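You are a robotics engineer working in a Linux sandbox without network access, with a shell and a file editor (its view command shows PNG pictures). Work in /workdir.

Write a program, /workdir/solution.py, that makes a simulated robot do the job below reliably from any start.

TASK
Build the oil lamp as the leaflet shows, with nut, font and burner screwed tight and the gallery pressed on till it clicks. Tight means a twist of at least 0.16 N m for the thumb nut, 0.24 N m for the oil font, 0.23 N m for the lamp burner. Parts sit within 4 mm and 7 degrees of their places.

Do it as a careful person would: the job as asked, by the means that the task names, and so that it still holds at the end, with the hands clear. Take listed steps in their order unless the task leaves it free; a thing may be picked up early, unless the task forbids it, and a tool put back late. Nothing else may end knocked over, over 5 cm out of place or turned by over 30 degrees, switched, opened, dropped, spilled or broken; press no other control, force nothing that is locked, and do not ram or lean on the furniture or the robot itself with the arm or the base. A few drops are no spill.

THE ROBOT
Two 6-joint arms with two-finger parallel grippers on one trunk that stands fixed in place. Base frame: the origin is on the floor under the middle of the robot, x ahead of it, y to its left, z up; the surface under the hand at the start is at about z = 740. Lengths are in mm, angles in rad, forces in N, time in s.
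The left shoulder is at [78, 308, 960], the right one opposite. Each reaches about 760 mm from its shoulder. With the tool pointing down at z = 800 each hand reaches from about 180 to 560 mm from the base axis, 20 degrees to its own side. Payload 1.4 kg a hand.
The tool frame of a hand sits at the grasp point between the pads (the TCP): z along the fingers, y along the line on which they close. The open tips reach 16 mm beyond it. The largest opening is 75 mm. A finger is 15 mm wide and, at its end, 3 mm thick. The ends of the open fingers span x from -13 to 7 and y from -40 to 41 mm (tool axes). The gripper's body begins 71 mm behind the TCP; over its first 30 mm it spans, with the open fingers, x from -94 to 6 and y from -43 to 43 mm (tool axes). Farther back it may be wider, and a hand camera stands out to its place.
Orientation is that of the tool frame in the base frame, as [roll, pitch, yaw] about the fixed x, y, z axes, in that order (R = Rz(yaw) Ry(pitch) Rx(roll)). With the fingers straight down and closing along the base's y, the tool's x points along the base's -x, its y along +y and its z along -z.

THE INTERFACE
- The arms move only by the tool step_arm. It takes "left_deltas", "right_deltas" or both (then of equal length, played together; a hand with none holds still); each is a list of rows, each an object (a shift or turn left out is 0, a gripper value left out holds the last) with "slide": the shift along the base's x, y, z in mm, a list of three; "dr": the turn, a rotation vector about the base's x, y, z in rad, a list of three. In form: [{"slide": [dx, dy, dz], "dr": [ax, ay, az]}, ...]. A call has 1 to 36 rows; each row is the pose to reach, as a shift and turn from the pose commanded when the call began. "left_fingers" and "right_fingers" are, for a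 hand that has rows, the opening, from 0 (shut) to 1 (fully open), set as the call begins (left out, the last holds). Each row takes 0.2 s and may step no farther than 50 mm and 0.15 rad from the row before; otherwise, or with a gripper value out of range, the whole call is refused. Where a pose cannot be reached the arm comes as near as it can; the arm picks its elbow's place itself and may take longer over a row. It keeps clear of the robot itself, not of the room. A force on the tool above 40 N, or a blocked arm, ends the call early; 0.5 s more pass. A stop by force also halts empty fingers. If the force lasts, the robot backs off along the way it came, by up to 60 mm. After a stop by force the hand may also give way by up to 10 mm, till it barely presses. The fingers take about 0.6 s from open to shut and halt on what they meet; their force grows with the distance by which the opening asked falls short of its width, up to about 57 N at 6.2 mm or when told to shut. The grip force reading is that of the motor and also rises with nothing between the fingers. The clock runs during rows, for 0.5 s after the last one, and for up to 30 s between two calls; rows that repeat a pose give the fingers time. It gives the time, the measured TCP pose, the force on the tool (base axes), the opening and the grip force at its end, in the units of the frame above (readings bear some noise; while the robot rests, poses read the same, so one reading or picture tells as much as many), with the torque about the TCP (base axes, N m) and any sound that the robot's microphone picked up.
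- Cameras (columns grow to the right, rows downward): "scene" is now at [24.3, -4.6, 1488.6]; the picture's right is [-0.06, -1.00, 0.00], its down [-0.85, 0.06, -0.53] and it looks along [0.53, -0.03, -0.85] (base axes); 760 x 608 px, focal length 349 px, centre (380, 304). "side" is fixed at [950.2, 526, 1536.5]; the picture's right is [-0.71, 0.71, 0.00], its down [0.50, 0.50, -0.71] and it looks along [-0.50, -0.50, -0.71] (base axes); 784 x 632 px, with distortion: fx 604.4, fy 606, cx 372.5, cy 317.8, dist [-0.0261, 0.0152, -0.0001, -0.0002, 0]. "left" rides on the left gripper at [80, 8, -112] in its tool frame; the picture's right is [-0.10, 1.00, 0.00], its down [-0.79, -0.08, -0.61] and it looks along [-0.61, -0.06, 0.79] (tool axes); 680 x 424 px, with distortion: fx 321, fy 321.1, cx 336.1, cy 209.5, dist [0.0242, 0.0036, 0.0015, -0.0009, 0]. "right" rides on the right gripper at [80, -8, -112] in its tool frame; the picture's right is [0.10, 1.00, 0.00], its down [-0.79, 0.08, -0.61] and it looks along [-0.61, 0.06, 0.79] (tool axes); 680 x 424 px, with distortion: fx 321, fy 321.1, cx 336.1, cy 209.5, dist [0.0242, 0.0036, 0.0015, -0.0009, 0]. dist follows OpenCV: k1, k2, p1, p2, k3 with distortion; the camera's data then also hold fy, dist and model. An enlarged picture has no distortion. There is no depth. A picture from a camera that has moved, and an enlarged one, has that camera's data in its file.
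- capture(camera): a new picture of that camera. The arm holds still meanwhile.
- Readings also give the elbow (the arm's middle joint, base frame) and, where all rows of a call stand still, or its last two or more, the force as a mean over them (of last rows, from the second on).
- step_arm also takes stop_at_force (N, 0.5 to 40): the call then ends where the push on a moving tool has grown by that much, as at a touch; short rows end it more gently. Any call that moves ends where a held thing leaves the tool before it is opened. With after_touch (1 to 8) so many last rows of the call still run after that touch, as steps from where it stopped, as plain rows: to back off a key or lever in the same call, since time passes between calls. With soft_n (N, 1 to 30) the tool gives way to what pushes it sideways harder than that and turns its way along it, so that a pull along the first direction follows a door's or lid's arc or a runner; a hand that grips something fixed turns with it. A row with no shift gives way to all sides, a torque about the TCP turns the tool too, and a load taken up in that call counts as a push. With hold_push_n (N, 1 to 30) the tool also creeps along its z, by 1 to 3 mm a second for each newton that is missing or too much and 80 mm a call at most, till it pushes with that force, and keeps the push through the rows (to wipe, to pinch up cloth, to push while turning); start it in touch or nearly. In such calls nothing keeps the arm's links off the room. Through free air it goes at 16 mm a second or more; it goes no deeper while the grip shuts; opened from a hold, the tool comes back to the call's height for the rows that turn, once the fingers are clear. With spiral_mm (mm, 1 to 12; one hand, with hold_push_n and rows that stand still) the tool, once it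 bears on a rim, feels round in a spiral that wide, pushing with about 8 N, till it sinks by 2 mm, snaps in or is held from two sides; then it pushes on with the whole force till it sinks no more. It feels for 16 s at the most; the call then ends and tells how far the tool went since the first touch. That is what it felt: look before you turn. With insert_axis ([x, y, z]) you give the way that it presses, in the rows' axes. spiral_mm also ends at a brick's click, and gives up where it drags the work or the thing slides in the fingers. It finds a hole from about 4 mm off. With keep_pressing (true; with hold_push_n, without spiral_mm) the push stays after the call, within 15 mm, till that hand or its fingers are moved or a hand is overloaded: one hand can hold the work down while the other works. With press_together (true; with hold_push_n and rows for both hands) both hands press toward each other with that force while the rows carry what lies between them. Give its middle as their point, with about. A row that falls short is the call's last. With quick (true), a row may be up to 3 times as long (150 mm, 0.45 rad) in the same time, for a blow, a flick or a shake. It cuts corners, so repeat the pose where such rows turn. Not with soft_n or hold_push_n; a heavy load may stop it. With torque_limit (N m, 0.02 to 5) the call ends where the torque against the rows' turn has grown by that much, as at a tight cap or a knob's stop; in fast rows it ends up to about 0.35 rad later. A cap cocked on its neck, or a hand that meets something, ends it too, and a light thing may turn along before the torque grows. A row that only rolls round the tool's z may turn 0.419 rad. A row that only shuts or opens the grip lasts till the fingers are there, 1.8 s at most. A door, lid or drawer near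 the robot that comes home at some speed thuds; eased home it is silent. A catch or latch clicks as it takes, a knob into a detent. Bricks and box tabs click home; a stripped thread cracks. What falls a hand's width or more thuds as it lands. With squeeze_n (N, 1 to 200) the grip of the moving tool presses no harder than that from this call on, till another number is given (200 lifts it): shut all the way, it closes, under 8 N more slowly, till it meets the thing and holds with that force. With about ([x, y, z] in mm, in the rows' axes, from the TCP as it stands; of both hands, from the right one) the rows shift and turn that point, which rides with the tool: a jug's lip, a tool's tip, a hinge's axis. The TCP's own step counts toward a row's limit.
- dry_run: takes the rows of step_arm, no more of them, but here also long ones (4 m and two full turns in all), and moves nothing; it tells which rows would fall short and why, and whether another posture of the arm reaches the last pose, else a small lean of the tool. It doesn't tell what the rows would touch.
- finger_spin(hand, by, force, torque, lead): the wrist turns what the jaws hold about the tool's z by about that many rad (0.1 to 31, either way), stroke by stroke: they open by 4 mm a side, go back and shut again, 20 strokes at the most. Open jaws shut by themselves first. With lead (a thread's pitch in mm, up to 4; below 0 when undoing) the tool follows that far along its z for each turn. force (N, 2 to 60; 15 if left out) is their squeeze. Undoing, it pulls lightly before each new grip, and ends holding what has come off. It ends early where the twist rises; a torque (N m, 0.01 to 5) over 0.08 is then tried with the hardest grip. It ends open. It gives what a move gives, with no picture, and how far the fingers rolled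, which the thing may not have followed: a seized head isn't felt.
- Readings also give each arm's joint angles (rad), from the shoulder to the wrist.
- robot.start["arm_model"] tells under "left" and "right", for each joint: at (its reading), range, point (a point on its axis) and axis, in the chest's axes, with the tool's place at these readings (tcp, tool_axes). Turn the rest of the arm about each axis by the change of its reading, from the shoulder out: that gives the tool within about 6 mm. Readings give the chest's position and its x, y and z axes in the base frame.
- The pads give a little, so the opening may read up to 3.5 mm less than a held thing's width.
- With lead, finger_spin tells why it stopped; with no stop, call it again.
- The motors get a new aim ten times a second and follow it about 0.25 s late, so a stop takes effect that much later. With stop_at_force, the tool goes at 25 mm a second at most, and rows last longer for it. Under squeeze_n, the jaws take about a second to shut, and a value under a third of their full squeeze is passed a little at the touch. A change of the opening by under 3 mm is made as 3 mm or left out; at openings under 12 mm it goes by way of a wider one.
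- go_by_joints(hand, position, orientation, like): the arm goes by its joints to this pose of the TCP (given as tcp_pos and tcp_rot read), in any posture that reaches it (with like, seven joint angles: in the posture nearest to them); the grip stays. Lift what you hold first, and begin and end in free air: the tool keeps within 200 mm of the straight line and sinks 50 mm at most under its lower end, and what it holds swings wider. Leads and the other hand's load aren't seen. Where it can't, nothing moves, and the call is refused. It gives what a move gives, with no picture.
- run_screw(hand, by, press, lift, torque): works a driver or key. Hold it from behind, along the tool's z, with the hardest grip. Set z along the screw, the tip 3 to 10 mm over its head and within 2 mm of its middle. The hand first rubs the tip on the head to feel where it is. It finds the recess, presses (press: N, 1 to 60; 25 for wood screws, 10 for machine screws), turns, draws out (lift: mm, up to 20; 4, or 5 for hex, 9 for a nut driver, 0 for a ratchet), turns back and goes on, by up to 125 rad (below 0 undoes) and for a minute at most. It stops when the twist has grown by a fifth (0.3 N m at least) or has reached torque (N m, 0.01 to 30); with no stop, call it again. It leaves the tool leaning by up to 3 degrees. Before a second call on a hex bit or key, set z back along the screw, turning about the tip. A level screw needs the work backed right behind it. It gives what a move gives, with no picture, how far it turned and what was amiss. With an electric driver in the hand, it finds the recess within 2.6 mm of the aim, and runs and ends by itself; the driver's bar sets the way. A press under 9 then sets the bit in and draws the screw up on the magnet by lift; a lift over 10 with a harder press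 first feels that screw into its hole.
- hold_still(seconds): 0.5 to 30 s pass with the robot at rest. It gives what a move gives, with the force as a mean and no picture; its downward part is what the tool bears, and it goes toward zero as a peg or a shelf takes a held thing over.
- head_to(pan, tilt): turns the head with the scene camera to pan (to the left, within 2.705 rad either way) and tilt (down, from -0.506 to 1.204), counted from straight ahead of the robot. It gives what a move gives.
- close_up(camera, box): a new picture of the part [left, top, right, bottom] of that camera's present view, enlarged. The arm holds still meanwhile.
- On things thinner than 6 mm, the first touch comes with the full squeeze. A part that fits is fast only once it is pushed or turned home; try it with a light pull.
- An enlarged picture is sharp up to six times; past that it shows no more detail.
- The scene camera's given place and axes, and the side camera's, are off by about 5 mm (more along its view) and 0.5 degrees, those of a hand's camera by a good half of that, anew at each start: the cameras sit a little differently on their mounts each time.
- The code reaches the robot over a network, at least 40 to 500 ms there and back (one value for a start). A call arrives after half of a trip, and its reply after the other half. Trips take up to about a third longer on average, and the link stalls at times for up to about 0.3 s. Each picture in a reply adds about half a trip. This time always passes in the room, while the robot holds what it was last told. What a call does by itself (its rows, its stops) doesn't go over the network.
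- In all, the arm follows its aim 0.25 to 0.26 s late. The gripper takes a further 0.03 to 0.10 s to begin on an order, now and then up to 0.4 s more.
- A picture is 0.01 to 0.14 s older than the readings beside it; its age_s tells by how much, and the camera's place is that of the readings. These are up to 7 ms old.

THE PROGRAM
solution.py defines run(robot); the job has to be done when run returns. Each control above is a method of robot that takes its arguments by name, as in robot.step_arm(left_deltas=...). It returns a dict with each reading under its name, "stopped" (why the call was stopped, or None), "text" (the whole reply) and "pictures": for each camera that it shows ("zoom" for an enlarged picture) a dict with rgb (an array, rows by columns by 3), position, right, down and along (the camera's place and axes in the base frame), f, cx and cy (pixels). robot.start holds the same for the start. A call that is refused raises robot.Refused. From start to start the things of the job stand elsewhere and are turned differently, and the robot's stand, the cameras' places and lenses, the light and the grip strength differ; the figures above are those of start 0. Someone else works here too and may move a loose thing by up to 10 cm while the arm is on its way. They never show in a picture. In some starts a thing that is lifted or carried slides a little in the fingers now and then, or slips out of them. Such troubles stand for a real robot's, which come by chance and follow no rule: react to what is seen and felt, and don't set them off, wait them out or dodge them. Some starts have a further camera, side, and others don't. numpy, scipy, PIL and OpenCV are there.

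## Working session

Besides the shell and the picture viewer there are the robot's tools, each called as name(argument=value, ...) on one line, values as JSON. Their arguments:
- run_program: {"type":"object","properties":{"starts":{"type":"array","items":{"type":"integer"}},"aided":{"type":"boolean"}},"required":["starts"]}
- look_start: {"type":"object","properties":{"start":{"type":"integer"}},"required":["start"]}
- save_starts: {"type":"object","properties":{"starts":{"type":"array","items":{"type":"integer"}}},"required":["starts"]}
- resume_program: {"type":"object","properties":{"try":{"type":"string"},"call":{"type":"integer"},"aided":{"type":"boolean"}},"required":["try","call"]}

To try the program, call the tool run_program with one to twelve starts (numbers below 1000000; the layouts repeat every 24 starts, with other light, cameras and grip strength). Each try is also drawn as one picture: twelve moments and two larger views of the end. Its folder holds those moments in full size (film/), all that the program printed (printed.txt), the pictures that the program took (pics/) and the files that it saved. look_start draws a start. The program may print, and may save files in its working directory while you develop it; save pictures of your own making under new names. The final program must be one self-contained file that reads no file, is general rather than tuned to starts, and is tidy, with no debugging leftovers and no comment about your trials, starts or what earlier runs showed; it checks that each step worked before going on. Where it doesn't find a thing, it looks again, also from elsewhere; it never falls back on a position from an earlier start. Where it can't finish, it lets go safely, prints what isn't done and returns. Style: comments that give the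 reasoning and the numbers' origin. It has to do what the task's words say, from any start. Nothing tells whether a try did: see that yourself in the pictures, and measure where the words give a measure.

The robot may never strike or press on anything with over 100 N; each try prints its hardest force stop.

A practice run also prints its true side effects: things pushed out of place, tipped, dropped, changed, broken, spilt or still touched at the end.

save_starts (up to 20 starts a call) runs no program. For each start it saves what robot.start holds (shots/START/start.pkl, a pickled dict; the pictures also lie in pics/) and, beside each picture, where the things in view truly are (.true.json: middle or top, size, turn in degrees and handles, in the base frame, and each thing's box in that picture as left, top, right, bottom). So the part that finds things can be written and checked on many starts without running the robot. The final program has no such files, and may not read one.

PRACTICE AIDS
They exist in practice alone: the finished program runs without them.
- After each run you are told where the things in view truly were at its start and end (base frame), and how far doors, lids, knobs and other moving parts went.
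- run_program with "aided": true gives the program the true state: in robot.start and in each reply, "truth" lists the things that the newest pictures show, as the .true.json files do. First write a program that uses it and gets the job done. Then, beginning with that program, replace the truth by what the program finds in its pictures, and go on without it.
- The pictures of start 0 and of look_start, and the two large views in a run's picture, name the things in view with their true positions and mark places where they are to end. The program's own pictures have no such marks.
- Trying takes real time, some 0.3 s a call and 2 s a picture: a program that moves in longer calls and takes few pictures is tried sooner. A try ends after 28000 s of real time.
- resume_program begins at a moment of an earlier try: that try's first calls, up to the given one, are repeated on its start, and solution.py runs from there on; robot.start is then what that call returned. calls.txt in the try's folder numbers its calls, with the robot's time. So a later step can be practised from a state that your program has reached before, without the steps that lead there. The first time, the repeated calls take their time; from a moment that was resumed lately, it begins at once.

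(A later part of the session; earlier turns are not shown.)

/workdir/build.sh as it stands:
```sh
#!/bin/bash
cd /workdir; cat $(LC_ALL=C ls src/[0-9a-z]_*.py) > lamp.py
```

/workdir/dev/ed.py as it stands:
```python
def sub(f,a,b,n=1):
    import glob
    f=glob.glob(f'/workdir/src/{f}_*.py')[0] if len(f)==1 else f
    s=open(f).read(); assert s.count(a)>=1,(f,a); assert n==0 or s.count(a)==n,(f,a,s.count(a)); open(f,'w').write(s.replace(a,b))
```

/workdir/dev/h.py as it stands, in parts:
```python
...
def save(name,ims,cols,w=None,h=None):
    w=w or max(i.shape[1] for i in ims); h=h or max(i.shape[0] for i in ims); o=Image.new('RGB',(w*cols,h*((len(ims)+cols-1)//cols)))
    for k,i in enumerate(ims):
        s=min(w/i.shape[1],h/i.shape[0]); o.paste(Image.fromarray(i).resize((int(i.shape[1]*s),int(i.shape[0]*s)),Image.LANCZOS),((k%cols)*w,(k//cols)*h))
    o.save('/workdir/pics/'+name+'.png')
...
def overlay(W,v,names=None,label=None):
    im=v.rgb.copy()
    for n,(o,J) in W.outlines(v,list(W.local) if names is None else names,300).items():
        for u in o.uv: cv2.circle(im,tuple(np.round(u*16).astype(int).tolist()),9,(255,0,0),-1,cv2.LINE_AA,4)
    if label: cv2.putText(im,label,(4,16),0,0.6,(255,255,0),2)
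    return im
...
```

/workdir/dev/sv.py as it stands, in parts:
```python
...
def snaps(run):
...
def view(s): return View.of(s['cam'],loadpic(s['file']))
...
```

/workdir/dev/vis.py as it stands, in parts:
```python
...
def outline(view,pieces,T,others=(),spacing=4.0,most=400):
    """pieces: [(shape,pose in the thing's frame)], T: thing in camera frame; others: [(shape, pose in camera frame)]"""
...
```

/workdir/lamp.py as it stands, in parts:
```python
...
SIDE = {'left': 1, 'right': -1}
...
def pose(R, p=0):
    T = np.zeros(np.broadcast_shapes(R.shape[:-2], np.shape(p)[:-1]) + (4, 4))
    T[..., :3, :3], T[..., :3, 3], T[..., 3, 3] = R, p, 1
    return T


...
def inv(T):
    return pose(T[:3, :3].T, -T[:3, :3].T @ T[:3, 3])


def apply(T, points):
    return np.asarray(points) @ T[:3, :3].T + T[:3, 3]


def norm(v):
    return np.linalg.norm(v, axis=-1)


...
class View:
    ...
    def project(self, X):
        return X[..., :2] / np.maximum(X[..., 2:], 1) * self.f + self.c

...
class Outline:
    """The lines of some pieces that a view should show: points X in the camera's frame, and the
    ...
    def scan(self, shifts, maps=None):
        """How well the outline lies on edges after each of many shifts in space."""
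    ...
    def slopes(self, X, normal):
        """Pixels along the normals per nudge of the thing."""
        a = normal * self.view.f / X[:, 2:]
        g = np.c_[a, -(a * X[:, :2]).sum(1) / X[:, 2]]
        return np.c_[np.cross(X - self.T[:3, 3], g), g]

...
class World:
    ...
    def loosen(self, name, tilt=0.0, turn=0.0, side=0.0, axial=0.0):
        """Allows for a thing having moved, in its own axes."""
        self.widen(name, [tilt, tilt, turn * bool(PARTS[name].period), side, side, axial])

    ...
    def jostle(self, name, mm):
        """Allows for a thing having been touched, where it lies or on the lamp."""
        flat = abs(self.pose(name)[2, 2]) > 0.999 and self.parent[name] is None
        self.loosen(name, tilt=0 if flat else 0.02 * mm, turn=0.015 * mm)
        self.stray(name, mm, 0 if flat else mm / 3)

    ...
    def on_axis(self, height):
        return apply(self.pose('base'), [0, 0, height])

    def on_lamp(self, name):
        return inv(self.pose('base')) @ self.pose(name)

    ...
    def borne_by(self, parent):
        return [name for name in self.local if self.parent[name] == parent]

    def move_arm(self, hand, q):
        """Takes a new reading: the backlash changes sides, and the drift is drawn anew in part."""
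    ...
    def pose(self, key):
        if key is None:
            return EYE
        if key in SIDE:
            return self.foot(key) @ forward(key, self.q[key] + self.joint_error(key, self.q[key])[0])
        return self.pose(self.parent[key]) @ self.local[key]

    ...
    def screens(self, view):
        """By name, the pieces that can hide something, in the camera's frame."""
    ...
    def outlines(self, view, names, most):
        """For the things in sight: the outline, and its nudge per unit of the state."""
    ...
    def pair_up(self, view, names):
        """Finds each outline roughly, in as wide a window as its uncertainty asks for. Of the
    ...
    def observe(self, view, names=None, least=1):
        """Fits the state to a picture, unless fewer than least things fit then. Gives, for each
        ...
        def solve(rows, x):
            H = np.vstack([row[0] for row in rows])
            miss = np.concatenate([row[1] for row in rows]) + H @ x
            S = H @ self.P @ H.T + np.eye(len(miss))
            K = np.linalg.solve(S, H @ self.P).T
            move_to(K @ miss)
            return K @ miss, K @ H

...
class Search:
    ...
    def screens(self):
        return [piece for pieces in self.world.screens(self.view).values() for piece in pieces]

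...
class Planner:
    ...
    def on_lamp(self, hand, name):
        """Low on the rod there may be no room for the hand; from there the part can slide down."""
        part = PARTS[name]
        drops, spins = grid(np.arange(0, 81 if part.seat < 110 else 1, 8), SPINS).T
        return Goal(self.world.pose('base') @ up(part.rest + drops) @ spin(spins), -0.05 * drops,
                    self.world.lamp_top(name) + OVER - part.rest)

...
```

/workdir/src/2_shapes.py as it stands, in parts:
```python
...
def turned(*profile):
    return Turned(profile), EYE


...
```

View /workdir/pics/a.png

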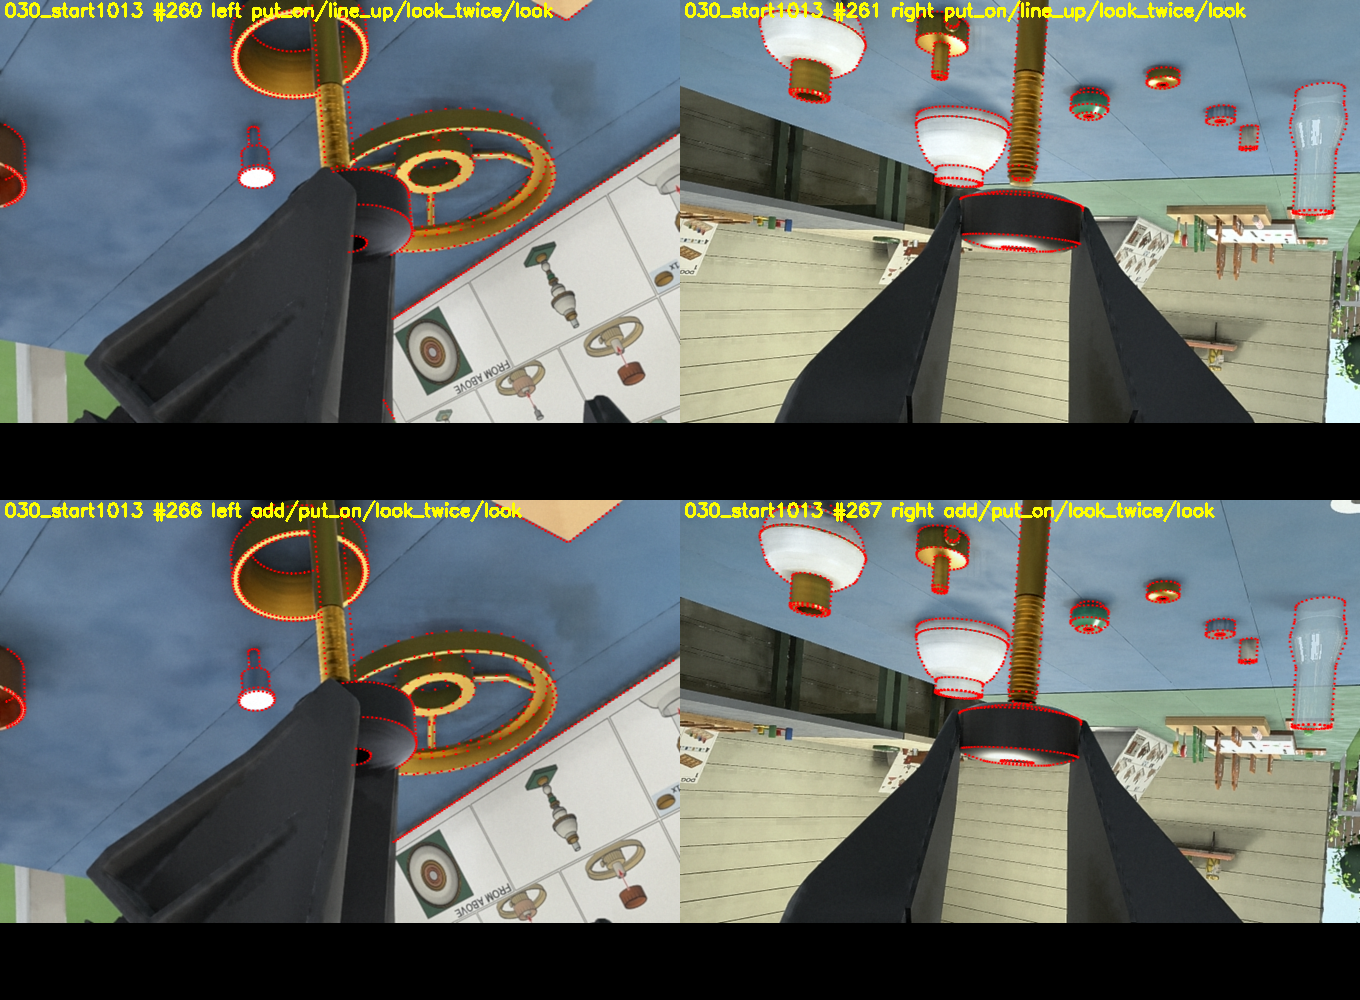

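```bash
cd /workdir/dev && cat sv.py ed.py && cat > t7.py <<'EOF'
"""replay the filter over a put_on sequence: t7.py RUN first last name"""
from sv import *
import copy
run,a,b,name=sys.argv[1],int(sys.argv[2]),int(sys.argv[3]),sys.argv[4]
Z=[s for s in snaps(run) if a<=s['pic']<=b]
W=copy.deepcopy(Z[0]['W']); W.P=W.P.astype(float)
prev=''
for s in Z:
    for h in SIDE: W.move_arm(h,s['W'].q[h]); W.width[h]=s['W'].width[h]
    first='look_twice' in s['tag'] and W.parent[name]!=s['cam']
    if s is not Z[0]:
        if 'check_hold' in s['tag']: W.loosen(name, tilt=0.03, turn=0.03, side=1.5, axial=3)
        elif first and 'put_on/look_twice' in s['tag'] and 'line_up' in prev: W.loosen(name, tilt=0.02, side=0.5, axial=1.5); W.jostle('base',.5)
        elif first and 'line_up' in s['tag'] and s['pic']>a+8: W.loosen(name, tilt=0.02, side=0.5, axial=1)
    r=W.observe(view(s)); prev=s['tag']
    print(s['pic'],s['cam'][0],s['tag'][-24:],'base %.2f/%.2f part %.2f/%.2f'%(r.get('base',0),s['shares'].get('base',0),r.get(name,0),s['shares'].get(name,0)),W.on_lamp(name)[:3,3],'old',s['after'].on_lamp(name)[:3,3])
EOF
python - <<'EOF'
from ed import sub
sub('4',"""                    # However sharp the fit, the shapes and lenses leave this much doubt.
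                    doubt = np.r_[[0.002] * 3, 0.08, 0.08, 0.1 + 0.002 * outline.T[2, 3]]
""","""                    # However sharp the fit, the shapes and lenses leave this much doubt. Depth
                    # comes from the width, so it is poor for a thin thing such as the rod.
                    breadth = np.sqrt(np.linalg.eigvalsh(np.cov(outline.X[:, :2].T))[0] + 0.1)
                    doubt = np.r_[[0.002] * 3, 0.08, 0.08, (0.002 + 0.12 / breadth) * outline.T[2, 3]]
""")
EOF
cd .. && ./build.sh && cd dev && python t7.py 030_start1013 231 301 'black ring'
```

```text
"""sv.py RUN TAGREGEX|#n,n [cols] [before]: overlays of logged looks"""
from h import *
import re
def snaps(run):
    run=glob.glob(f'/workdir/runs/{run}*')[0]; out=[]; f=open(run+'/snaps.pkl','rb')
    fs=sorted([f for f in glob.glob(run+'/pics/*.png') if '/000_' not in f],key=lambda f:int(f.split('/')[-1].split('_')[0]))
    ns=[int(l.split()[0]) for l in open(run+'/calls.txt') if 'capture' in l or 'close_up' in l]
    files=dict(zip(ns[::-1],fs[::-1]))
    while True:
        try: s=pickle.load(f)
        except EOFError: return out
        s['file']=files.get(s['pic']); s['W'].P=s['W'].P.astype(float); s['after'].P=s['W'].P; out.append(s)
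def view(s): return View.of(s['cam'],loadpic(s['file']))
if __name__=='__main__':
    Z=snaps(sys.argv[1]); k=sys.argv[2]
    Z=[s for s in Z if (s['pic'] in eval('['+k[1:]+']') if k[0]=='#' else re.search(k,s['tag']))]
    Z=list({s['pic']:s for s in Z}.values())[:12]
    cols=int(sys.argv[3]) if len(sys.argv)>3 else 3
    save('a',[overlay(s['W' if len(sys.argv)>4 else 'after'],view(s),label=f"#{s['pic']} {s['cam']} {s['tag'][-40:]}") for s in Z],cols,*((680,424) if cols<3 else (530,330)))
def sub(f,a,b,n=1):
    import glob
    f=glob.glob(f'/workdir/src/{f}_*.py')[0] if len(f)==1 else f
    s=open(f).read(); assert s.count(a)>=1,(f,a); assert n==0 or s.count(a)==n,(f,a,s.count(a)); open(f,'w').write(s.replace(a,b))
231 l /put_on/watch/check/look base 0.68/0.67 part 0.61/0.62 [ -1.02  -1.38 179.59] old [ -1.11  -1.18 179.3 ]
232 r add/put_on/check_hold base 0.69/0.62 part 0.86/0.86 [ -2.33  -0.19 180.02] old [ -2.51  -0.51 179.85]
233 l d/put_on/look_twice/look base 0.79/0.73 part 0.15/0.83 [ -2.48  -0.26 180.01] old [ -0.81   0.71 179.68]
234 r d/put_on/look_twice/look base 0.76/0.76 part 0.80/0.79 [ -2.57  -0.27 180.22] old [ -0.96   0.76 179.74]
236 l /line_up/look_twice/look base 0.73/0.67 part 0.20/0.67 [ -4.12  -0.05 175.54] old [ -2.9    0.94 174.77]
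237 r /line_up/look_twice/look base 0.68/0.69 part 0.71/0.74 [ -4.61  -1.07 175.55] old [ -3.16  -0.08 174.84]
245 l d/put_on/look_twice/look base 0.86/0.74 part 0.17/0.79 [ -0.26   0.75 169.54] old [  0.14   1.56 169.23]
246 r d/put_on/look_twice/look base 0.79/0.85 part 0.80/0.78 [ -0.53  -0.63 169.81] old [ -0.3   -0.43 168.99]
248 l /line_up/look_twice/look base 0.78/0.44 part 0.12/0.77 [ -1.72  -1.22 171.13] old [ -1.82  -0.81 169.97]
249 r /line_up/look_twice/look base 0.78/0.81 part 0.73/0.74 [ -2.73  -1.89 170.88] old [ -2.4   -1.68 169.85]
257 l d/put_on/look_twice/look base 0.86/0.32 part 0.17/0.75 [  1.53   1.95 170.15] old [  1.9    2.04 169.76]
258 r d/put_on/look_twice/look base 0.78/0.87 part 0.80/0.81 [  0.95   1.54 170.54] old [  0.81   1.24 169.75]
260 l /line_up/look_twice/look base 0.80/0.11 part 0.10/0.77 [  1.25   0.68 174.01] old [  0.81   1.19 172.81]
261 r /line_up/look_twice/look base 0.78/0.74 part 0.76/0.72 [  0.04   0.64 174.22] old [ -0.08   0.59 173.13]
266 l d/put_on/look_twice/look base 0.90/0.03 part 0.22/0.78 [  2.01   1.22 170.38] old [  1.67   1.71 170.18]
267 r d/put_on/look_twice/look base 0.81/0.79 part 0.78/0.79 [  1.37   0.67 170.71] old [  0.63   0.22 170.01]
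269 l /line_up/look_twice/look base 0.81/0.29 part 0.09/0.82 [ -1.2   -0.78 172.81] old [ -2.05  -0.95 171.52]
270 r /line_up/look_twice/look base 0.75/0.78 part 0.82/0.73 [ -1.93  -1.45 172.58] old [ -3.01  -1.94 171.39]
278 l d/put_on/look_twice/look base 0.90/0.30 part 0.18/0.84 [  3.57   1.96 170.72] old [  2.48   1.8  170.03]
279 r d/put_on/look_twice/look base 0.78/0.82 part 0.80/0.79 [  2.76   2.11 170.86] old [  1.23   1.01 169.9 ]
281 l /line_up/look_twice/look base 0.86/0.27 part 0.12/0.78 [  2.6    1.84 171.56] old [  0.68   0.93 170.06]
282 r /line_up/look_twice/look base 0.74/0.78 part 0.76/0.68 [  1.63   1.22 171.37] old [ -0.43   0.05 170.02]
288 l d/put_on/look_twice/look base 0.86/0.19 part 0.12/0.79 [  4.33   2.29 171.52] old [  2.58   1.69 170.24]
289 r d/put_on/look_twice/look base 0.79/0.82 part 0.80/0.77 [  3.83   2.21 171.01] old [  1.9    0.74 169.95]
291 l /line_up/look_twice/look base 0.81/0.09 part 0.14/0.77 [  2.34   1.18 173.09] old [  0.48   0.02 171.86]
292 r /line_up/look_twice/look base 0.80/0.81 part 0.77/0.78 [  1.55   0.5  172.78] old [ -0.57  -1.23 171.5 ]
300 l d/put_on/look_twice/look base 0.80/0.52 part 0.15/0.79 [  6.2    3.96 170.81] old [  1.57   1.76 170.06]
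301 r d/put_on/look_twice/look base 0.81/0.79 part 0.77/0.77 [  5.6    4.47 171.38] old [  0.96   1.13 169.94]
```

```bash
cd /workdir/dev && cat > t8.py <<'EOF'
from sv import *
import copy
name='black ring'
Z=[s for s in snaps('030_start1013') if 231<=s['pic']<=233]
W=copy.deepcopy(Z[0]['W']); W.P=W.P.astype(float)
ims=[]
for s in Z:
    for h in SIDE: W.move_arm(h,s['W'].q[h]); W.width[h]=s['W'].width[h]
    if 'check_hold' in s['tag']: W.loosen(name, tilt=0.03, turn=0.03, side=1.5, axial=3)
    v=view(s)
    ims.append(overlay(W,v,label='before'))
    paired,rows=W.pair_up(v,list(W.local))
    print(s['pic'],paired,[r[1]*2 for r in rows])
    for n,(o,J) in W.outlines(v,[name,'base'],50).items():
        m=o.X.mean(0); H=o.slopes(np.array([m,m]),np.eye(2))@J; print(' ',n,len(o),np.sqrt(np.diag(H@W.P@H.T)),'px/mm',v.f[0]/m[2], np.sqrt(np.diag(W.P)[W.slot[n]]))
    W.observe(v); ims.append(overlay(W,v,label='after'))
save('a',ims,2,680,424)
EOF
python t8.py
```

```text
231 ['base', 'block', 'font', 'leaflet', 'crown', 'gallery', 'cup', 'holder', 'spreader', 'black ring'] [array([0., 0.]), array([0., 0.]), array([0., 0.]), array([0., 0.]), array([0., 0.]), array([0., 0.]), array([0., 0.]), array([0., 0.]), array([0., 0.]), array([ 0., -2.])]
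  black ring 23 [0.98 0.94] px/mm 1.1020562368493028 [0.   0.   0.   0.51 0.44 0.21]
  base 74 [1.66 1.3 ] px/mm 0.9861664887121777 [0.   0.   0.02 1.89 1.91 0.  ]
232 ['wick', 'base', 'black ring', 'font', 'brass ring', 'shade', 'burner', 'nut', 'bead', 'chimney'] [array([ 0., -2.]), array([-6.,  2.]), array([-2.,  0.]), array([-2., -2.]), array([ 0., -2.]), array([-2., -2.]), array([-2., -2.]), array([ 0., -2.]), array([ 0., -2.]), array([ 4., -4.])]
  black ring 63 [ 6.48 12.63] px/mm 4.212418874231987 [0.03 0.03 0.   1.56 1.55 3.01]
  base 62 [4.84 2.24] px/mm 3.9462948316954254 [0.   0.   0.01 1.2  1.71 0.  ]
233 ['leaflet', 'crown', 'gallery', 'holder', 'base', 'spreader', 'black ring'] [array([2., 0.]), array([0., 0.]), array([-2.,  0.]), array([0., 0.]), array([0., 4.]), array([0., 0.]), array([10., -4.])]
  black ring 26 [4.84 1.83] px/mm 3.7270187602153486 [0.   0.   0.   1.14 0.89 0.22]
  base 91 [0.98 1.07] px/mm 3.556862554973048 [0.   0.   0.01 1.17 1.24 0.  ]
```

```bash
cd /workdir/dev && cat >> t8.py <<'EOF'
EOF
sed -i 's/    W.observe(v); ims/    old=Outline.match\n    def m(o,t):\n        r=old(o,t)\n        if s["pic"]==233 and norm(o.T[:3,3]-(inv(W.eye(v))@W.pose(name))[:3,3])<1e-3: print("   ",t,len(o),round(r[0],2),W.on_lamp(name)[:3,3])\n        return r\n    Outline.match=m; W.observe(v); Outline.match=old; ims/' t8.py && python t8.py | tail -9 && python - <<'EOF'
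import cv2
a=cv2.imread('/workdir/pics/a.png'); b=a[848:,:]; cv2.imwrite('/workdir/pics/b.png',cv2.resize(cv2.hconcat([b[100:330,230:480],b[100:330,910:1160]]),None,fx=3,fy=3,interpolation=cv2.INTER_CUBIC))
EOF
```

```text
  black ring 26 [4.84 1.83] px/mm 3.7270187602153486 [0.   0.   0.   1.14 0.89 0.22]
  base 91 [0.98 1.07] px/mm 3.556862554973048 [0.   0.   0.01 1.17 1.24 0.  ]
    5 86 0.79 [ -0.26   1.55 179.9 ]
    3.5 84 0.82 [ -0.6    1.12 179.95]
    2.5 83 0.8 [ -0.7    1.04 179.95]
    1.8 83 0.42 [ -0.73   1.02 179.96]
    1.3 82 0.29 [ -0.75   1.02 179.96]
    1.0 74 0.12 [ -2.46  -0.24 180.01]
    1.3 74 0.15 [ -2.48  -0.26 180.01]
```

```bash
cd /workdir/dev && sed -i "s/^    r=W.observe(view(s)); prev/    if 'look_twice' in s['tag']: W.loosen(name,tilt=0.01,side=0.3,axial=0.3); W.jostle('base',0.3)\n    r=W.observe(view(s)); prev/" t7.py && python t7.py 030_start1013 231 301 'black ring'
```

```text
231 l /put_on/watch/check/look base 0.68/0.67 part 0.61/0.62 [ -1.02  -1.38 179.59] old [ -1.11  -1.18 179.3 ]
232 r add/put_on/check_hold base 0.69/0.62 part 0.86/0.86 [ -2.33  -0.19 180.02] old [ -2.51  -0.51 179.85]
233 l d/put_on/look_twice/look base 0.77/0.73 part 0.15/0.83 [ -2.62  -0.24 180.01] old [ -0.81   0.71 179.68]
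234 r d/put_on/look_twice/look base 0.74/0.76 part 0.78/0.79 [ -2.67  -0.28 180.25] old [ -0.96   0.76 179.74]
236 l /line_up/look_twice/look base 0.55/0.67 part 0.19/0.67 [ -4.42  -0.21 175.59] old [ -2.9    0.94 174.77]
237 r /line_up/look_twice/look base 0.69/0.69 part 0.76/0.74 [ -4.65  -1.55 175.78] old [ -3.16  -0.08 174.84]
245 l d/put_on/look_twice/look base 0.72/0.74 part 0.11/0.79 [ -0.82   0.13 169.77] old [  0.14   1.56 169.23]
246 r d/put_on/look_twice/look base 0.81/0.85 part 0.79/0.78 [ -1.2   -1.1  169.77] old [ -0.3   -0.43 168.99]
248 l /line_up/look_twice/look base 0.58/0.44 part 0.11/0.77 [ -2.49  -1.76 171.11] old [ -1.82  -0.81 169.97]
249 r /line_up/look_twice/look base 0.78/0.81 part 0.73/0.74 [ -3.27  -2.25 170.84] old [ -2.4   -1.68 169.85]
257 l d/put_on/look_twice/look base 0.31/0.32 part 0.17/0.75 [  0.42   1.36 170.11] old [  1.9    2.04 169.76]
258 r d/put_on/look_twice/look base 0.84/0.87 part 0.80/0.81 [ -0.09   0.78 170.46] old [  0.81   1.24 169.75]
260 l /line_up/look_twice/look base 0.27/0.11 part 0.08/0.77 [  0.42   0.   173.95] old [  0.81   1.19 172.81]
261 r /line_up/look_twice/look base 0.77/0.74 part 0.75/0.72 [ -0.79   0.02 174.12] old [ -0.08   0.59 173.13]
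266 l d/put_on/look_twice/look base 0.30/0.03 part 0.36/0.78 [  2.39   1.41 170.21] old [  1.67   1.71 170.18]
267 r d/put_on/look_twice/look base 0.79/0.79 part 0.76/0.79 [  1.67   1.09 170.54] old [  0.63   0.22 170.01]
269 l /line_up/look_twice/look base 0.76/0.29 part 0.26/0.82 [ -0.49  -0.09 172.64] old [ -2.05  -0.95 171.52]
270 r /line_up/look_twice/look base 0.71/0.78 part 0.73/0.73 [ -0.96  -0.88 172.51] old [ -3.01  -1.94 171.39]
278 l d/put_on/look_twice/look base 0.84/0.30 part 0.24/0.84 [  5.3    2.71 170.7 ] old [  2.48   1.8  170.03]
279 r d/put_on/look_twice/look base 0.78/0.82 part 0.75/0.79 [  4.19   3.16 170.88] old [  1.23   1.01 169.9 ]
281 l /line_up/look_twice/look base 0.89/0.27 part 0.16/0.78 [  3.58   2.62 171.6 ] old [  0.68   0.93 170.06]
282 r /line_up/look_twice/look base 0.77/0.78 part 0.68/0.68 [  2.84   1.63 171.38] old [ -0.43   0.05 170.02]
288 l d/put_on/look_twice/look base 0.87/0.19 part 0.06/0.79 [  5.92   2.76 171.56] old [  2.58   1.69 170.24]
289 r d/put_on/look_twice/look base 0.81/0.82 part 0.81/0.77 [  5.21   2.8  170.92] old [  1.9    0.74 169.95]
291 l /line_up/look_twice/look base 0.62/0.09 part 0.21/0.77 [  3.37   1.52 173.03] old [  0.48   0.02 171.86]
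292 r /line_up/look_twice/look base 0.81/0.81 part 0.77/0.78 [  2.26   1.1  172.69] old [ -0.57  -1.23 171.5 ]
300 l d/put_on/look_twice/look base 0.78/0.52 part 0.12/0.79 [  6.12   4.38 170.76] old [  1.57   1.76 170.06]
301 r d/put_on/look_twice/look base 0.80/0.79 part 0.78/0.77 [  5.51   4.68 171.18] old [  0.96   1.13 169.94]
```

```bash
cd /workdir/dev && cat > t8.py <<'EOF'
from sv import *
import copy
name='black ring'
Z=[s for s in snaps('030_start1013') if 231<=s['pic']<=233]
W=copy.deepcopy(Z[0]['W']); W.P=W.P.astype(float)
ims=[]
def crop(v,o):
    im=cv2.resize(np.clip((v.rgb[150:310,290:450]/255.)**0.55*255,0,255).astype(np.uint8),None,fx=3,fy=3,interpolation=cv2.INTER_CUBIC)
    for u in (o.uv-[290,150]+.5)*3-.5: cv2.circle(im,np.round(u).astype(int).tolist(),1,(255,0,0),-1)
    return im
for s in Z:
    for h in SIDE: W.move_arm(h,s['W'].q[h]); W.width[h]=s['W'].width[h]
    if 'check_hold' in s['tag']: W.loosen(name, tilt=0.03, turn=0.03, side=1.5, axial=3)
    if 'look_twice' in s['tag']: W.loosen(name,tilt=0.01,side=0.3,axial=0.3); W.jostle('base',0.3)
    v=view(s); old=Outline.match
    def m(o,t):
        r=old(o,t)
        if s["pic"]==233 and norm(o.T[:3,3]-(inv(W.eye(v))@W.pose(name))[:3,3])<1e-3:
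            print("   ",t,len(o),round(r[0],2),W.on_lamp(name)[:3,3],W.on_lamp(name)[:2,2]/DEG,o.T[:3,3],'step',np.linalg.solve(r[1]+np.diag([.1]*3+[1e-5]*3),r[2]),np.sqrt(np.diag(np.linalg.inv(r[1]+np.diag([.1]*3+[1e-5]*3))))); ims.append(crop(v,o))
        return r
    Outline.match=m; W.observe(v); Outline.match=old
ims.append(crop(v,s['after'].outlines(v,[name],150)[name][0]))
save('a',ims,3,480,480)
EOF
python t8.py
```

```text
    5 86 0.77 [ -0.3    1.67 179.84] [-0.67  0.18] [ 11.64 -99.05 296.78] step [-0.01 -0.   -0.02 -0.76  1.48 -5.08] [0.19 3.1  0.58 0.8  2.11 6.49]
    3.5 84 0.8 [ -0.65   1.05 180.  ] [-0.64  0.23] [ 11.32 -98.79 296.93] step [-0.01 -0.01 -0.04 -0.79  1.71 -6.23] [0.19 3.1  0.58 0.6  1.59 4.93]
    2.5 83 0.78 [ -0.76   0.96 180.02] [-0.47  0.41] [ 11.18 -98.7  297.01] step [-0.   -0.01 -0.03 -0.78  2.02 -7.55] [0.2  3.1  0.59 0.5  1.38 4.3 ]
    1.8 83 0.36 [ -0.8    0.93 180.06] [-0.42  0.51] [ 11.13 -98.6  297.04] step [  0.    -0.01  -0.04  -1.14   3.07 -10.74] [0.21 3.1  0.59 0.52 1.45 4.58]
    1.3 83 0.25 [ -0.88   0.9  180.11] [-0.38  0.56] [ 11.09 -98.51 297.08] step [  0.03  -0.01  -0.04  -1.9    5.47 -18.29] [0.21 3.1  0.59 0.77 2.2  7.06]
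    1.0 74 0.12 [ -2.53  -0.19 180.01] [-0.76  0.1 ] [  9.33 -98.34 297.81] step [ 0.01  0.    0.01  0.64 -2.22  6.61] [ 0.18  3.1   0.58  1.81  5.07 15.1 ]
    1.3 74 0.15 [ -2.62  -0.24 180.01] [-0.76  0.1 ] [  9.33 -98.35 297.81] step [ 0.   -0.   -0.02  0.11 -0.99  3.74] [ 0.18  3.1   0.58  1.4   3.95 11.87]
```

View /workdir/pics/a.png

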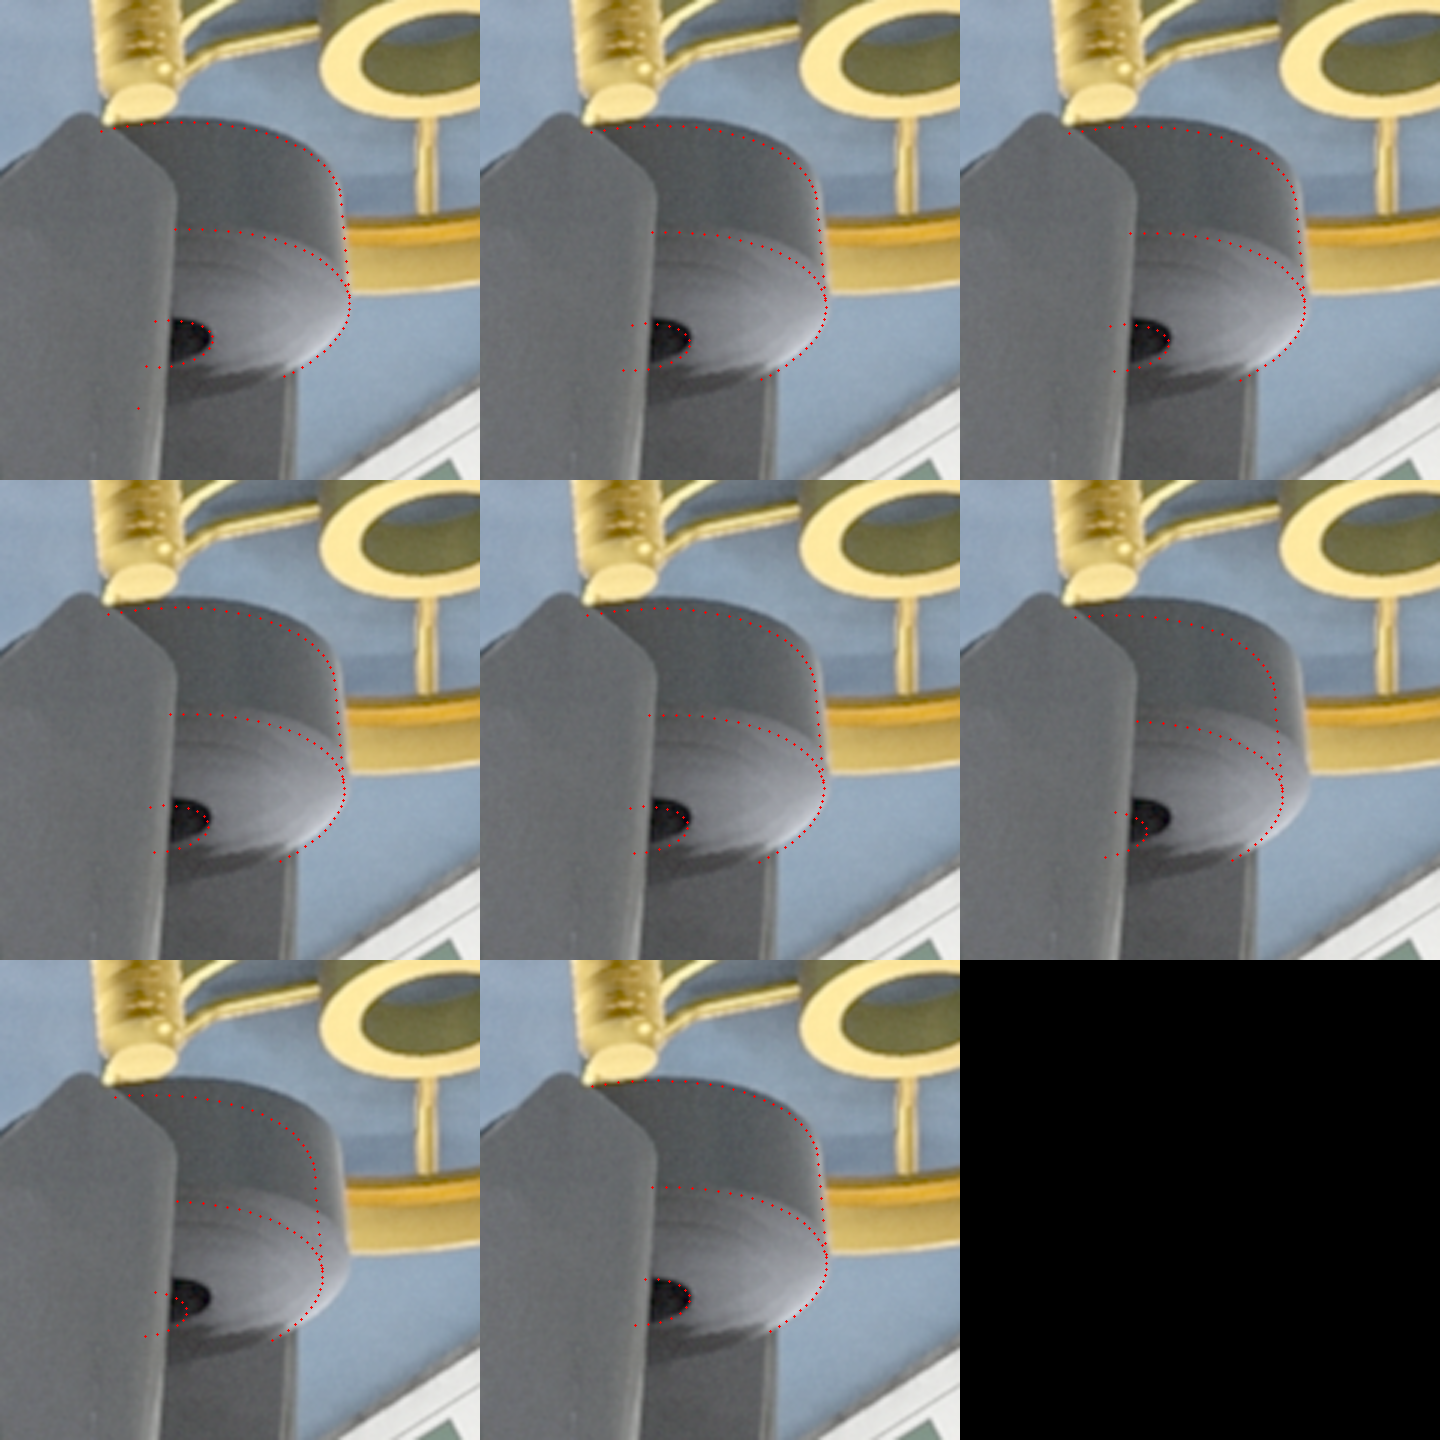

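```bash
cd /workdir/dev && python - <<'EOF'
from ed import sub
sub('4',"""                    # However sharp the fit, the shapes and lenses leave this much doubt. Depth
                    # comes from the width, so it is poor for a thin thing such as the rod.
                    breadth = np.sqrt(np.linalg.eigvalsh(np.cov(outline.X[:, :2].T))[0] + 0.1)
                    doubt = np.r_[[0.002] * 3, 0.08, 0.08, (0.002 + 0.12 / breadth) * outline.T[2, 3]]
                    C = np.linalg.inv(information + np.diag([0.1] * 3 + [1e-5] * 3))
                    whiten = np.linalg.inv(np.linalg.cholesky(C + np.diag(doubt ** 2)))
""","""                    C = np.linalg.inv(information + np.diag([0.1] * 3 + [1e-5] * 3))
                    whiten = np.linalg.inv(np.linalg.cholesky(C + outline.doubt()))
""")
sub('3',"""        return (weight > 0.25).mean(), weighted @ A, weighted @ miss
""","""        return (weight > 0.25).mean(), weighted @ A, weighted @ miss

    def doubt(self):
        \"\"\"However sharp a fit, the shapes and lenses leave its nudge this covariance. Depth
        comes from the breadth, which is off by 0.1 mm, so it is poor for a thin thing.\"\"\"
        middle = self.X.mean(0)
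        breadth = np.sqrt(np.linalg.eigvalsh(np.cov(self.uv.T))[0] + 1) * middle[2] / self.view.f[0]
        along = np.r_[0, 0, 0, middle * (0.002 + 0.1 / breadth)]
        return np.diag([0.002] * 3 + [0.1] * 3) ** 2 + np.outer(along, along)
""")
EOF
cd .. && ./build.sh && cd dev && python t7.py 030_start1013 231 301 'black ring'; sed -i "s/    if 'look_twice' in s\['tag'\]: W.loos/    if len(sys.argv)<6 and 'look_twice' in s['tag']: W.loos/" t7.py;  python t7.py 030_start1013 231 301 'black ring' 0
```

```text
231 l /put_on/watch/check/look base 0.67/0.67 part 0.67/0.62 [ -1.16  -0.99 179.24] old [ -1.11  -1.18 179.3 ]
232 r add/put_on/check_hold base 0.65/0.62 part 0.86/0.86 [ -2.45  -0.5  179.66] old [ -2.51  -0.51 179.85]
233 l d/put_on/look_twice/look base 0.70/0.73 part 0.82/0.83 [ -1.01   1.03 179.57] old [ -0.81   0.71 179.68]
234 r d/put_on/look_twice/look base 0.75/0.76 part 0.77/0.79 [ -1.37   0.47 179.35] old [ -0.96   0.76 179.74]
236 l /line_up/look_twice/look base 0.60/0.67 part 0.76/0.67 [ -3.51   0.83 174.86] old [ -2.9    0.94 174.77]
237 r /line_up/look_twice/look base 0.68/0.69 part 0.74/0.74 [ -4.14  -0.96 174.41] old [ -3.16  -0.08 174.84]
245 l d/put_on/look_twice/look base 0.82/0.74 part 0.82/0.79 [  0.36   0.97 169.07] old [  0.14   1.56 169.23]
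246 r d/put_on/look_twice/look base 0.82/0.85 part 0.80/0.78 [ -0.51  -0.78 168.53] old [ -0.3   -0.43 168.99]
248 l /line_up/look_twice/look base 0.69/0.44 part 0.81/0.77 [ -1.42  -1.07 169.44] old [ -1.82  -0.81 169.97]
249 r /line_up/look_twice/look base 0.84/0.81 part 0.74/0.74 [ -2.67  -1.8  169.21] old [ -2.4   -1.68 169.85]
257 l d/put_on/look_twice/look base 0.74/0.32 part 0.78/0.75 [  2.13   2.22 169.48] old [  1.9    2.04 169.76]
258 r d/put_on/look_twice/look base 0.78/0.87 part 0.84/0.81 [  0.9    1.36 169.03] old [  0.81   1.24 169.75]
260 l /line_up/look_twice/look base 0.75/0.11 part 0.75/0.77 [  1.43   1.42 171.84] old [  0.81   1.19 172.81]
261 r /line_up/look_twice/look base 0.78/0.74 part 0.80/0.72 [  0.17   1.   171.98] old [ -0.08   0.59 173.13]
266 l d/put_on/look_twice/look base 0.83/0.03 part 0.79/0.78 [  2.74   1.91 169.44] old [  1.67   1.71 170.18]
267 r d/put_on/look_twice/look base 0.84/0.79 part 0.77/0.79 [  1.43   0.63 168.88] old [  0.63   0.22 170.01]
269 l /line_up/look_twice/look base 0.72/0.29 part 0.87/0.82 [ -0.45  -0.43 170.58] old [ -2.05  -0.95 171.52]
270 r /line_up/look_twice/look base 0.77/0.78 part 0.74/0.73 [ -1.72  -0.67 170.23] old [ -3.01  -1.94 171.39]
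278 l d/put_on/look_twice/look base 0.79/0.30 part 0.81/0.84 [  4.58   2.93 169.15] old [  2.48   1.8  170.03]
279 r d/put_on/look_twice/look base 0.81/0.82 part 0.80/0.79 [  3.32   2.42 168.75] old [  1.23   1.01 169.9 ]
281 l /line_up/look_twice/look base 0.10/0.27 part 0.81/0.78 [  2.75   2.09 169.11] old [  0.68   0.93 170.06]
282 r /line_up/look_twice/look base 0.85/0.78 part 0.75/0.68 [  0.99   1.24 168.73] old [ -0.43   0.05 170.02]
288 l d/put_on/look_twice/look base 0.73/0.19 part 0.81/0.79 [  5.59   3.18 169.27] old [  2.58   1.69 170.24]
289 r d/put_on/look_twice/look base 0.79/0.82 part 0.82/0.77 [  4.76   2.65 168.69] old [  1.9    0.74 169.95]
291 l /line_up/look_twice/look base 0.11/0.09 part 0.79/0.77 [  3.37   1.84 170.84] old [  0.48   0.02 171.86]
292 r /line_up/look_twice/look base 0.85/0.81 part 0.77/0.78 [  2.11   0.61 170.3 ] old [ -0.57  -1.23 171.5 ]
300 l d/put_on/look_twice/look base 0.76/0.52 part 0.78/0.79 [  7.39   4.65 168.85] old [  1.57   1.76 170.06]
301 r d/put_on/look_twice/look base 0.84/0.79 part 0.78/0.77 [  6.13   4.36 168.66] old [  0.96   1.13 169.94]
231 l /put_on/watch/check/look base 0.67/0.67 part 0.67/0.62 [ -1.16  -0.99 179.24] old [ -1.11  -1.18 179.3 ]
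232 r add/put_on/check_hold base 0.65/0.62 part 0.86/0.86 [ -2.45  -0.5  179.66] old [ -2.51  -0.51 179.85]
233 l d/put_on/look_twice/look base 0.59/0.73 part 0.82/0.83 [ -0.73   0.84 179.44] old [ -0.81   0.71 179.68]
234 r d/put_on/look_twice/look base 0.71/0.76 part 0.79/0.79 [ -0.85   0.77 179.37] old [ -0.96   0.76 179.74]
236 l /line_up/look_twice/look base 0.62/0.67 part 0.63/0.67 [ -2.75   0.77 174.75] old [ -2.9    0.94 174.77]
237 r /line_up/look_twice/look base 0.71/0.69 part 0.72/0.74 [ -3.15  -0.09 174.45] old [ -3.16  -0.08 174.84]
245 l d/put_on/look_twice/look base 0.74/0.74 part 0.80/0.79 [  0.18   1.35 169.24] old [  0.14   1.56 169.23]
246 r d/put_on/look_twice/look base 0.82/0.85 part 0.81/0.78 [ -0.32  -0.5  168.4 ] old [ -0.3   -0.43 168.99]
248 l /line_up/look_twice/look base 0.27/0.44 part 0.79/0.77 [ -1.79  -1.16 169.47] old [ -1.82  -0.81 169.97]
249 r /line_up/look_twice/look base 0.79/0.81 part 0.75/0.74 [ -2.51  -1.71 169.2 ] old [ -2.4   -1.68 169.85]
257 l d/put_on/look_twice/look base 0.74/0.32 part 0.78/0.75 [  2.11   2.22 169.47] old [  1.9    2.04 169.76]
258 r d/put_on/look_twice/look base 0.79/0.87 part 0.83/0.81 [  1.28   1.49 169.01] old [  0.81   1.24 169.75]
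260 l /line_up/look_twice/look base 0.66/0.11 part 0.72/0.77 [  1.48   0.99 171.76] old [  0.81   1.19 172.81]
261 r /line_up/look_twice/look base 0.75/0.74 part 0.72/0.72 [  0.57   1.27 172.18] old [ -0.08   0.59 173.13]
266 l d/put_on/look_twice/look base 0.90/0.03 part 0.76/0.78 [  2.73   2.02 169.47] old [  1.67   1.71 170.18]
267 r d/put_on/look_twice/look base 0.84/0.79 part 0.79/0.79 [  2.06   1.01 168.95] old [  0.63   0.22 170.01]
269 l /line_up/look_twice/look base 0.80/0.29 part 0.86/0.82 [ -0.43  -0.39 170.56] old [ -2.05  -0.95 171.52]
270 r /line_up/look_twice/look base 0.76/0.78 part 0.72/0.73 [ -0.99  -0.69 170.28] old [ -3.01  -1.94 171.39]
278 l d/put_on/look_twice/look base 0.86/0.30 part 0.82/0.84 [  4.73   2.7  168.96] old [  2.48   1.8  170.03]
279 r d/put_on/look_twice/look base 0.82/0.82 part 0.80/0.79 [  3.9    2.47 168.75] old [  1.23   1.01 169.9 ]
281 l /line_up/look_twice/look base 0.30/0.27 part 0.81/0.78 [  3.22   2.07 168.98] old [  0.68   0.93 170.06]
282 r /line_up/look_twice/look base 0.75/0.78 part 0.77/0.68 [  2.22   1.45 168.52] old [ -0.43   0.05 170.02]
288 l d/put_on/look_twice/look base 0.75/0.19 part 0.82/0.79 [  5.8    2.91 168.95] old [  2.58   1.69 170.24]
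289 r d/put_on/look_twice/look base 0.79/0.82 part 0.82/0.77 [  5.13   2.94 168.66] old [  1.9    0.74 169.95]
291 l /line_up/look_twice/look base 0.69/0.09 part 0.81/0.77 [  3.91   2.2  170.82] old [  0.48   0.02 171.86]
292 r /line_up/look_twice/look base 0.80/0.81 part 0.76/0.78 [  3.4    1.36 170.33] old [ -0.57  -1.23 171.5 ]
300 l d/put_on/look_twice/look base 0.85/0.52 part 0.79/0.79 [  7.46   4.82 168.78] old [  1.57   1.76 170.06]
301 r d/put_on/look_twice/look base 0.81/0.79 part 0.78/0.77 [  6.55   4.79 168.64] old [  0.96   1.13 169.94]
```

```bash
cd /workdir/dev && cat > t9.py <<'EOF'
from sv import *
hs=np.arange(166,173,.5); ims=[]
for run in ['030_start49','030_start52','030_start54','030_start59','030_start1013']:
    S=[];k=0
    for s in snaps(run):
        W=s['after']
        if 'put_on/look_twice' not in s['tag'] or 'font' in W.borne_by('base'): continue
        held=[n for h in SIDE for n in W.borne_by(h)]
        if not held or W.on_lamp(held[0])[2,3]<176: continue
        v=view(s); back=inv(W.eye(v)); scr=[p for n,ps in W.screens(v).items() if n!='base' for p in ps]
        row=[]
        for h in hs:
            o=Outline(v,[turned((0,h-20),(4,h-20),(4,h-2),(2.5,h),(0,h))],back@W.pose('base'),scr)
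            keep=apply(inv(back@W.pose('base')),o.X)[:,2]>h-1.5 if len(o) else []
            if np.sum(keep)<4: row.append(0); continue
            o.X,o.uv,o.normal=o.X[keep],o.uv[keep],o.normal[keep]; row.append(o.scan(np.zeros((1,3)))[0])
        S.append(row)
        if k<4:
            k+=1; u=np.round(v.project(apply(back,W.on_axis(165)))).astype(int); 
            if (u>50).all() and (u<v.size-50).all():
                im=cv2.resize(v.rgb[u[1]-50:u[1]+50,u[0]-50:u[0]+50],None,fx=3,fy=3,interpolation=cv2.INTER_CUBIC)
                o=Outline(v,PARTS['base'].pieces,back@W.pose('base'),scr)
                for p in (o.uv-u+50.5)*3-.5: cv2.circle(im,np.round(p).astype(int).tolist(),1,(255,0,0),-1)
                ims.append(im)
    print(run,len(S),hs[np.argmax(S,1)],hs[np.mean(S,0).argmax()])
save('a',ims,5,300,300)
EOF
python t9.py
```

```text
030_start49 16 [170.  166.  169.  169.  169.  169.5 169.  169.5 169.5 169.  169.5 166.  169.5 169.5 169.5 170. ] 169.5
030_start52 10 [170.  169.5 169.5 171.5 170.5 170.5 169.  169.5 170.5 169.5] 170.0
030_start54 14 [170.  166.  170.5 169.5 169.5 169.5 170.  169.5 170.  166.5 170.  167.5 170.  168. ] 170.0
030_start59 14 [169.5 169.  169.5 170.  170.  169.5 167.5 167.  170.  167.5 170.5 169.  170.5 166. ] 169.5
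030_start1013 16 [169.5 166.  172.  169.  169.5 168.5 170.  170.5 170.  169.5 171.  166.  170.  169.5 170.  166. ] 169.5
```

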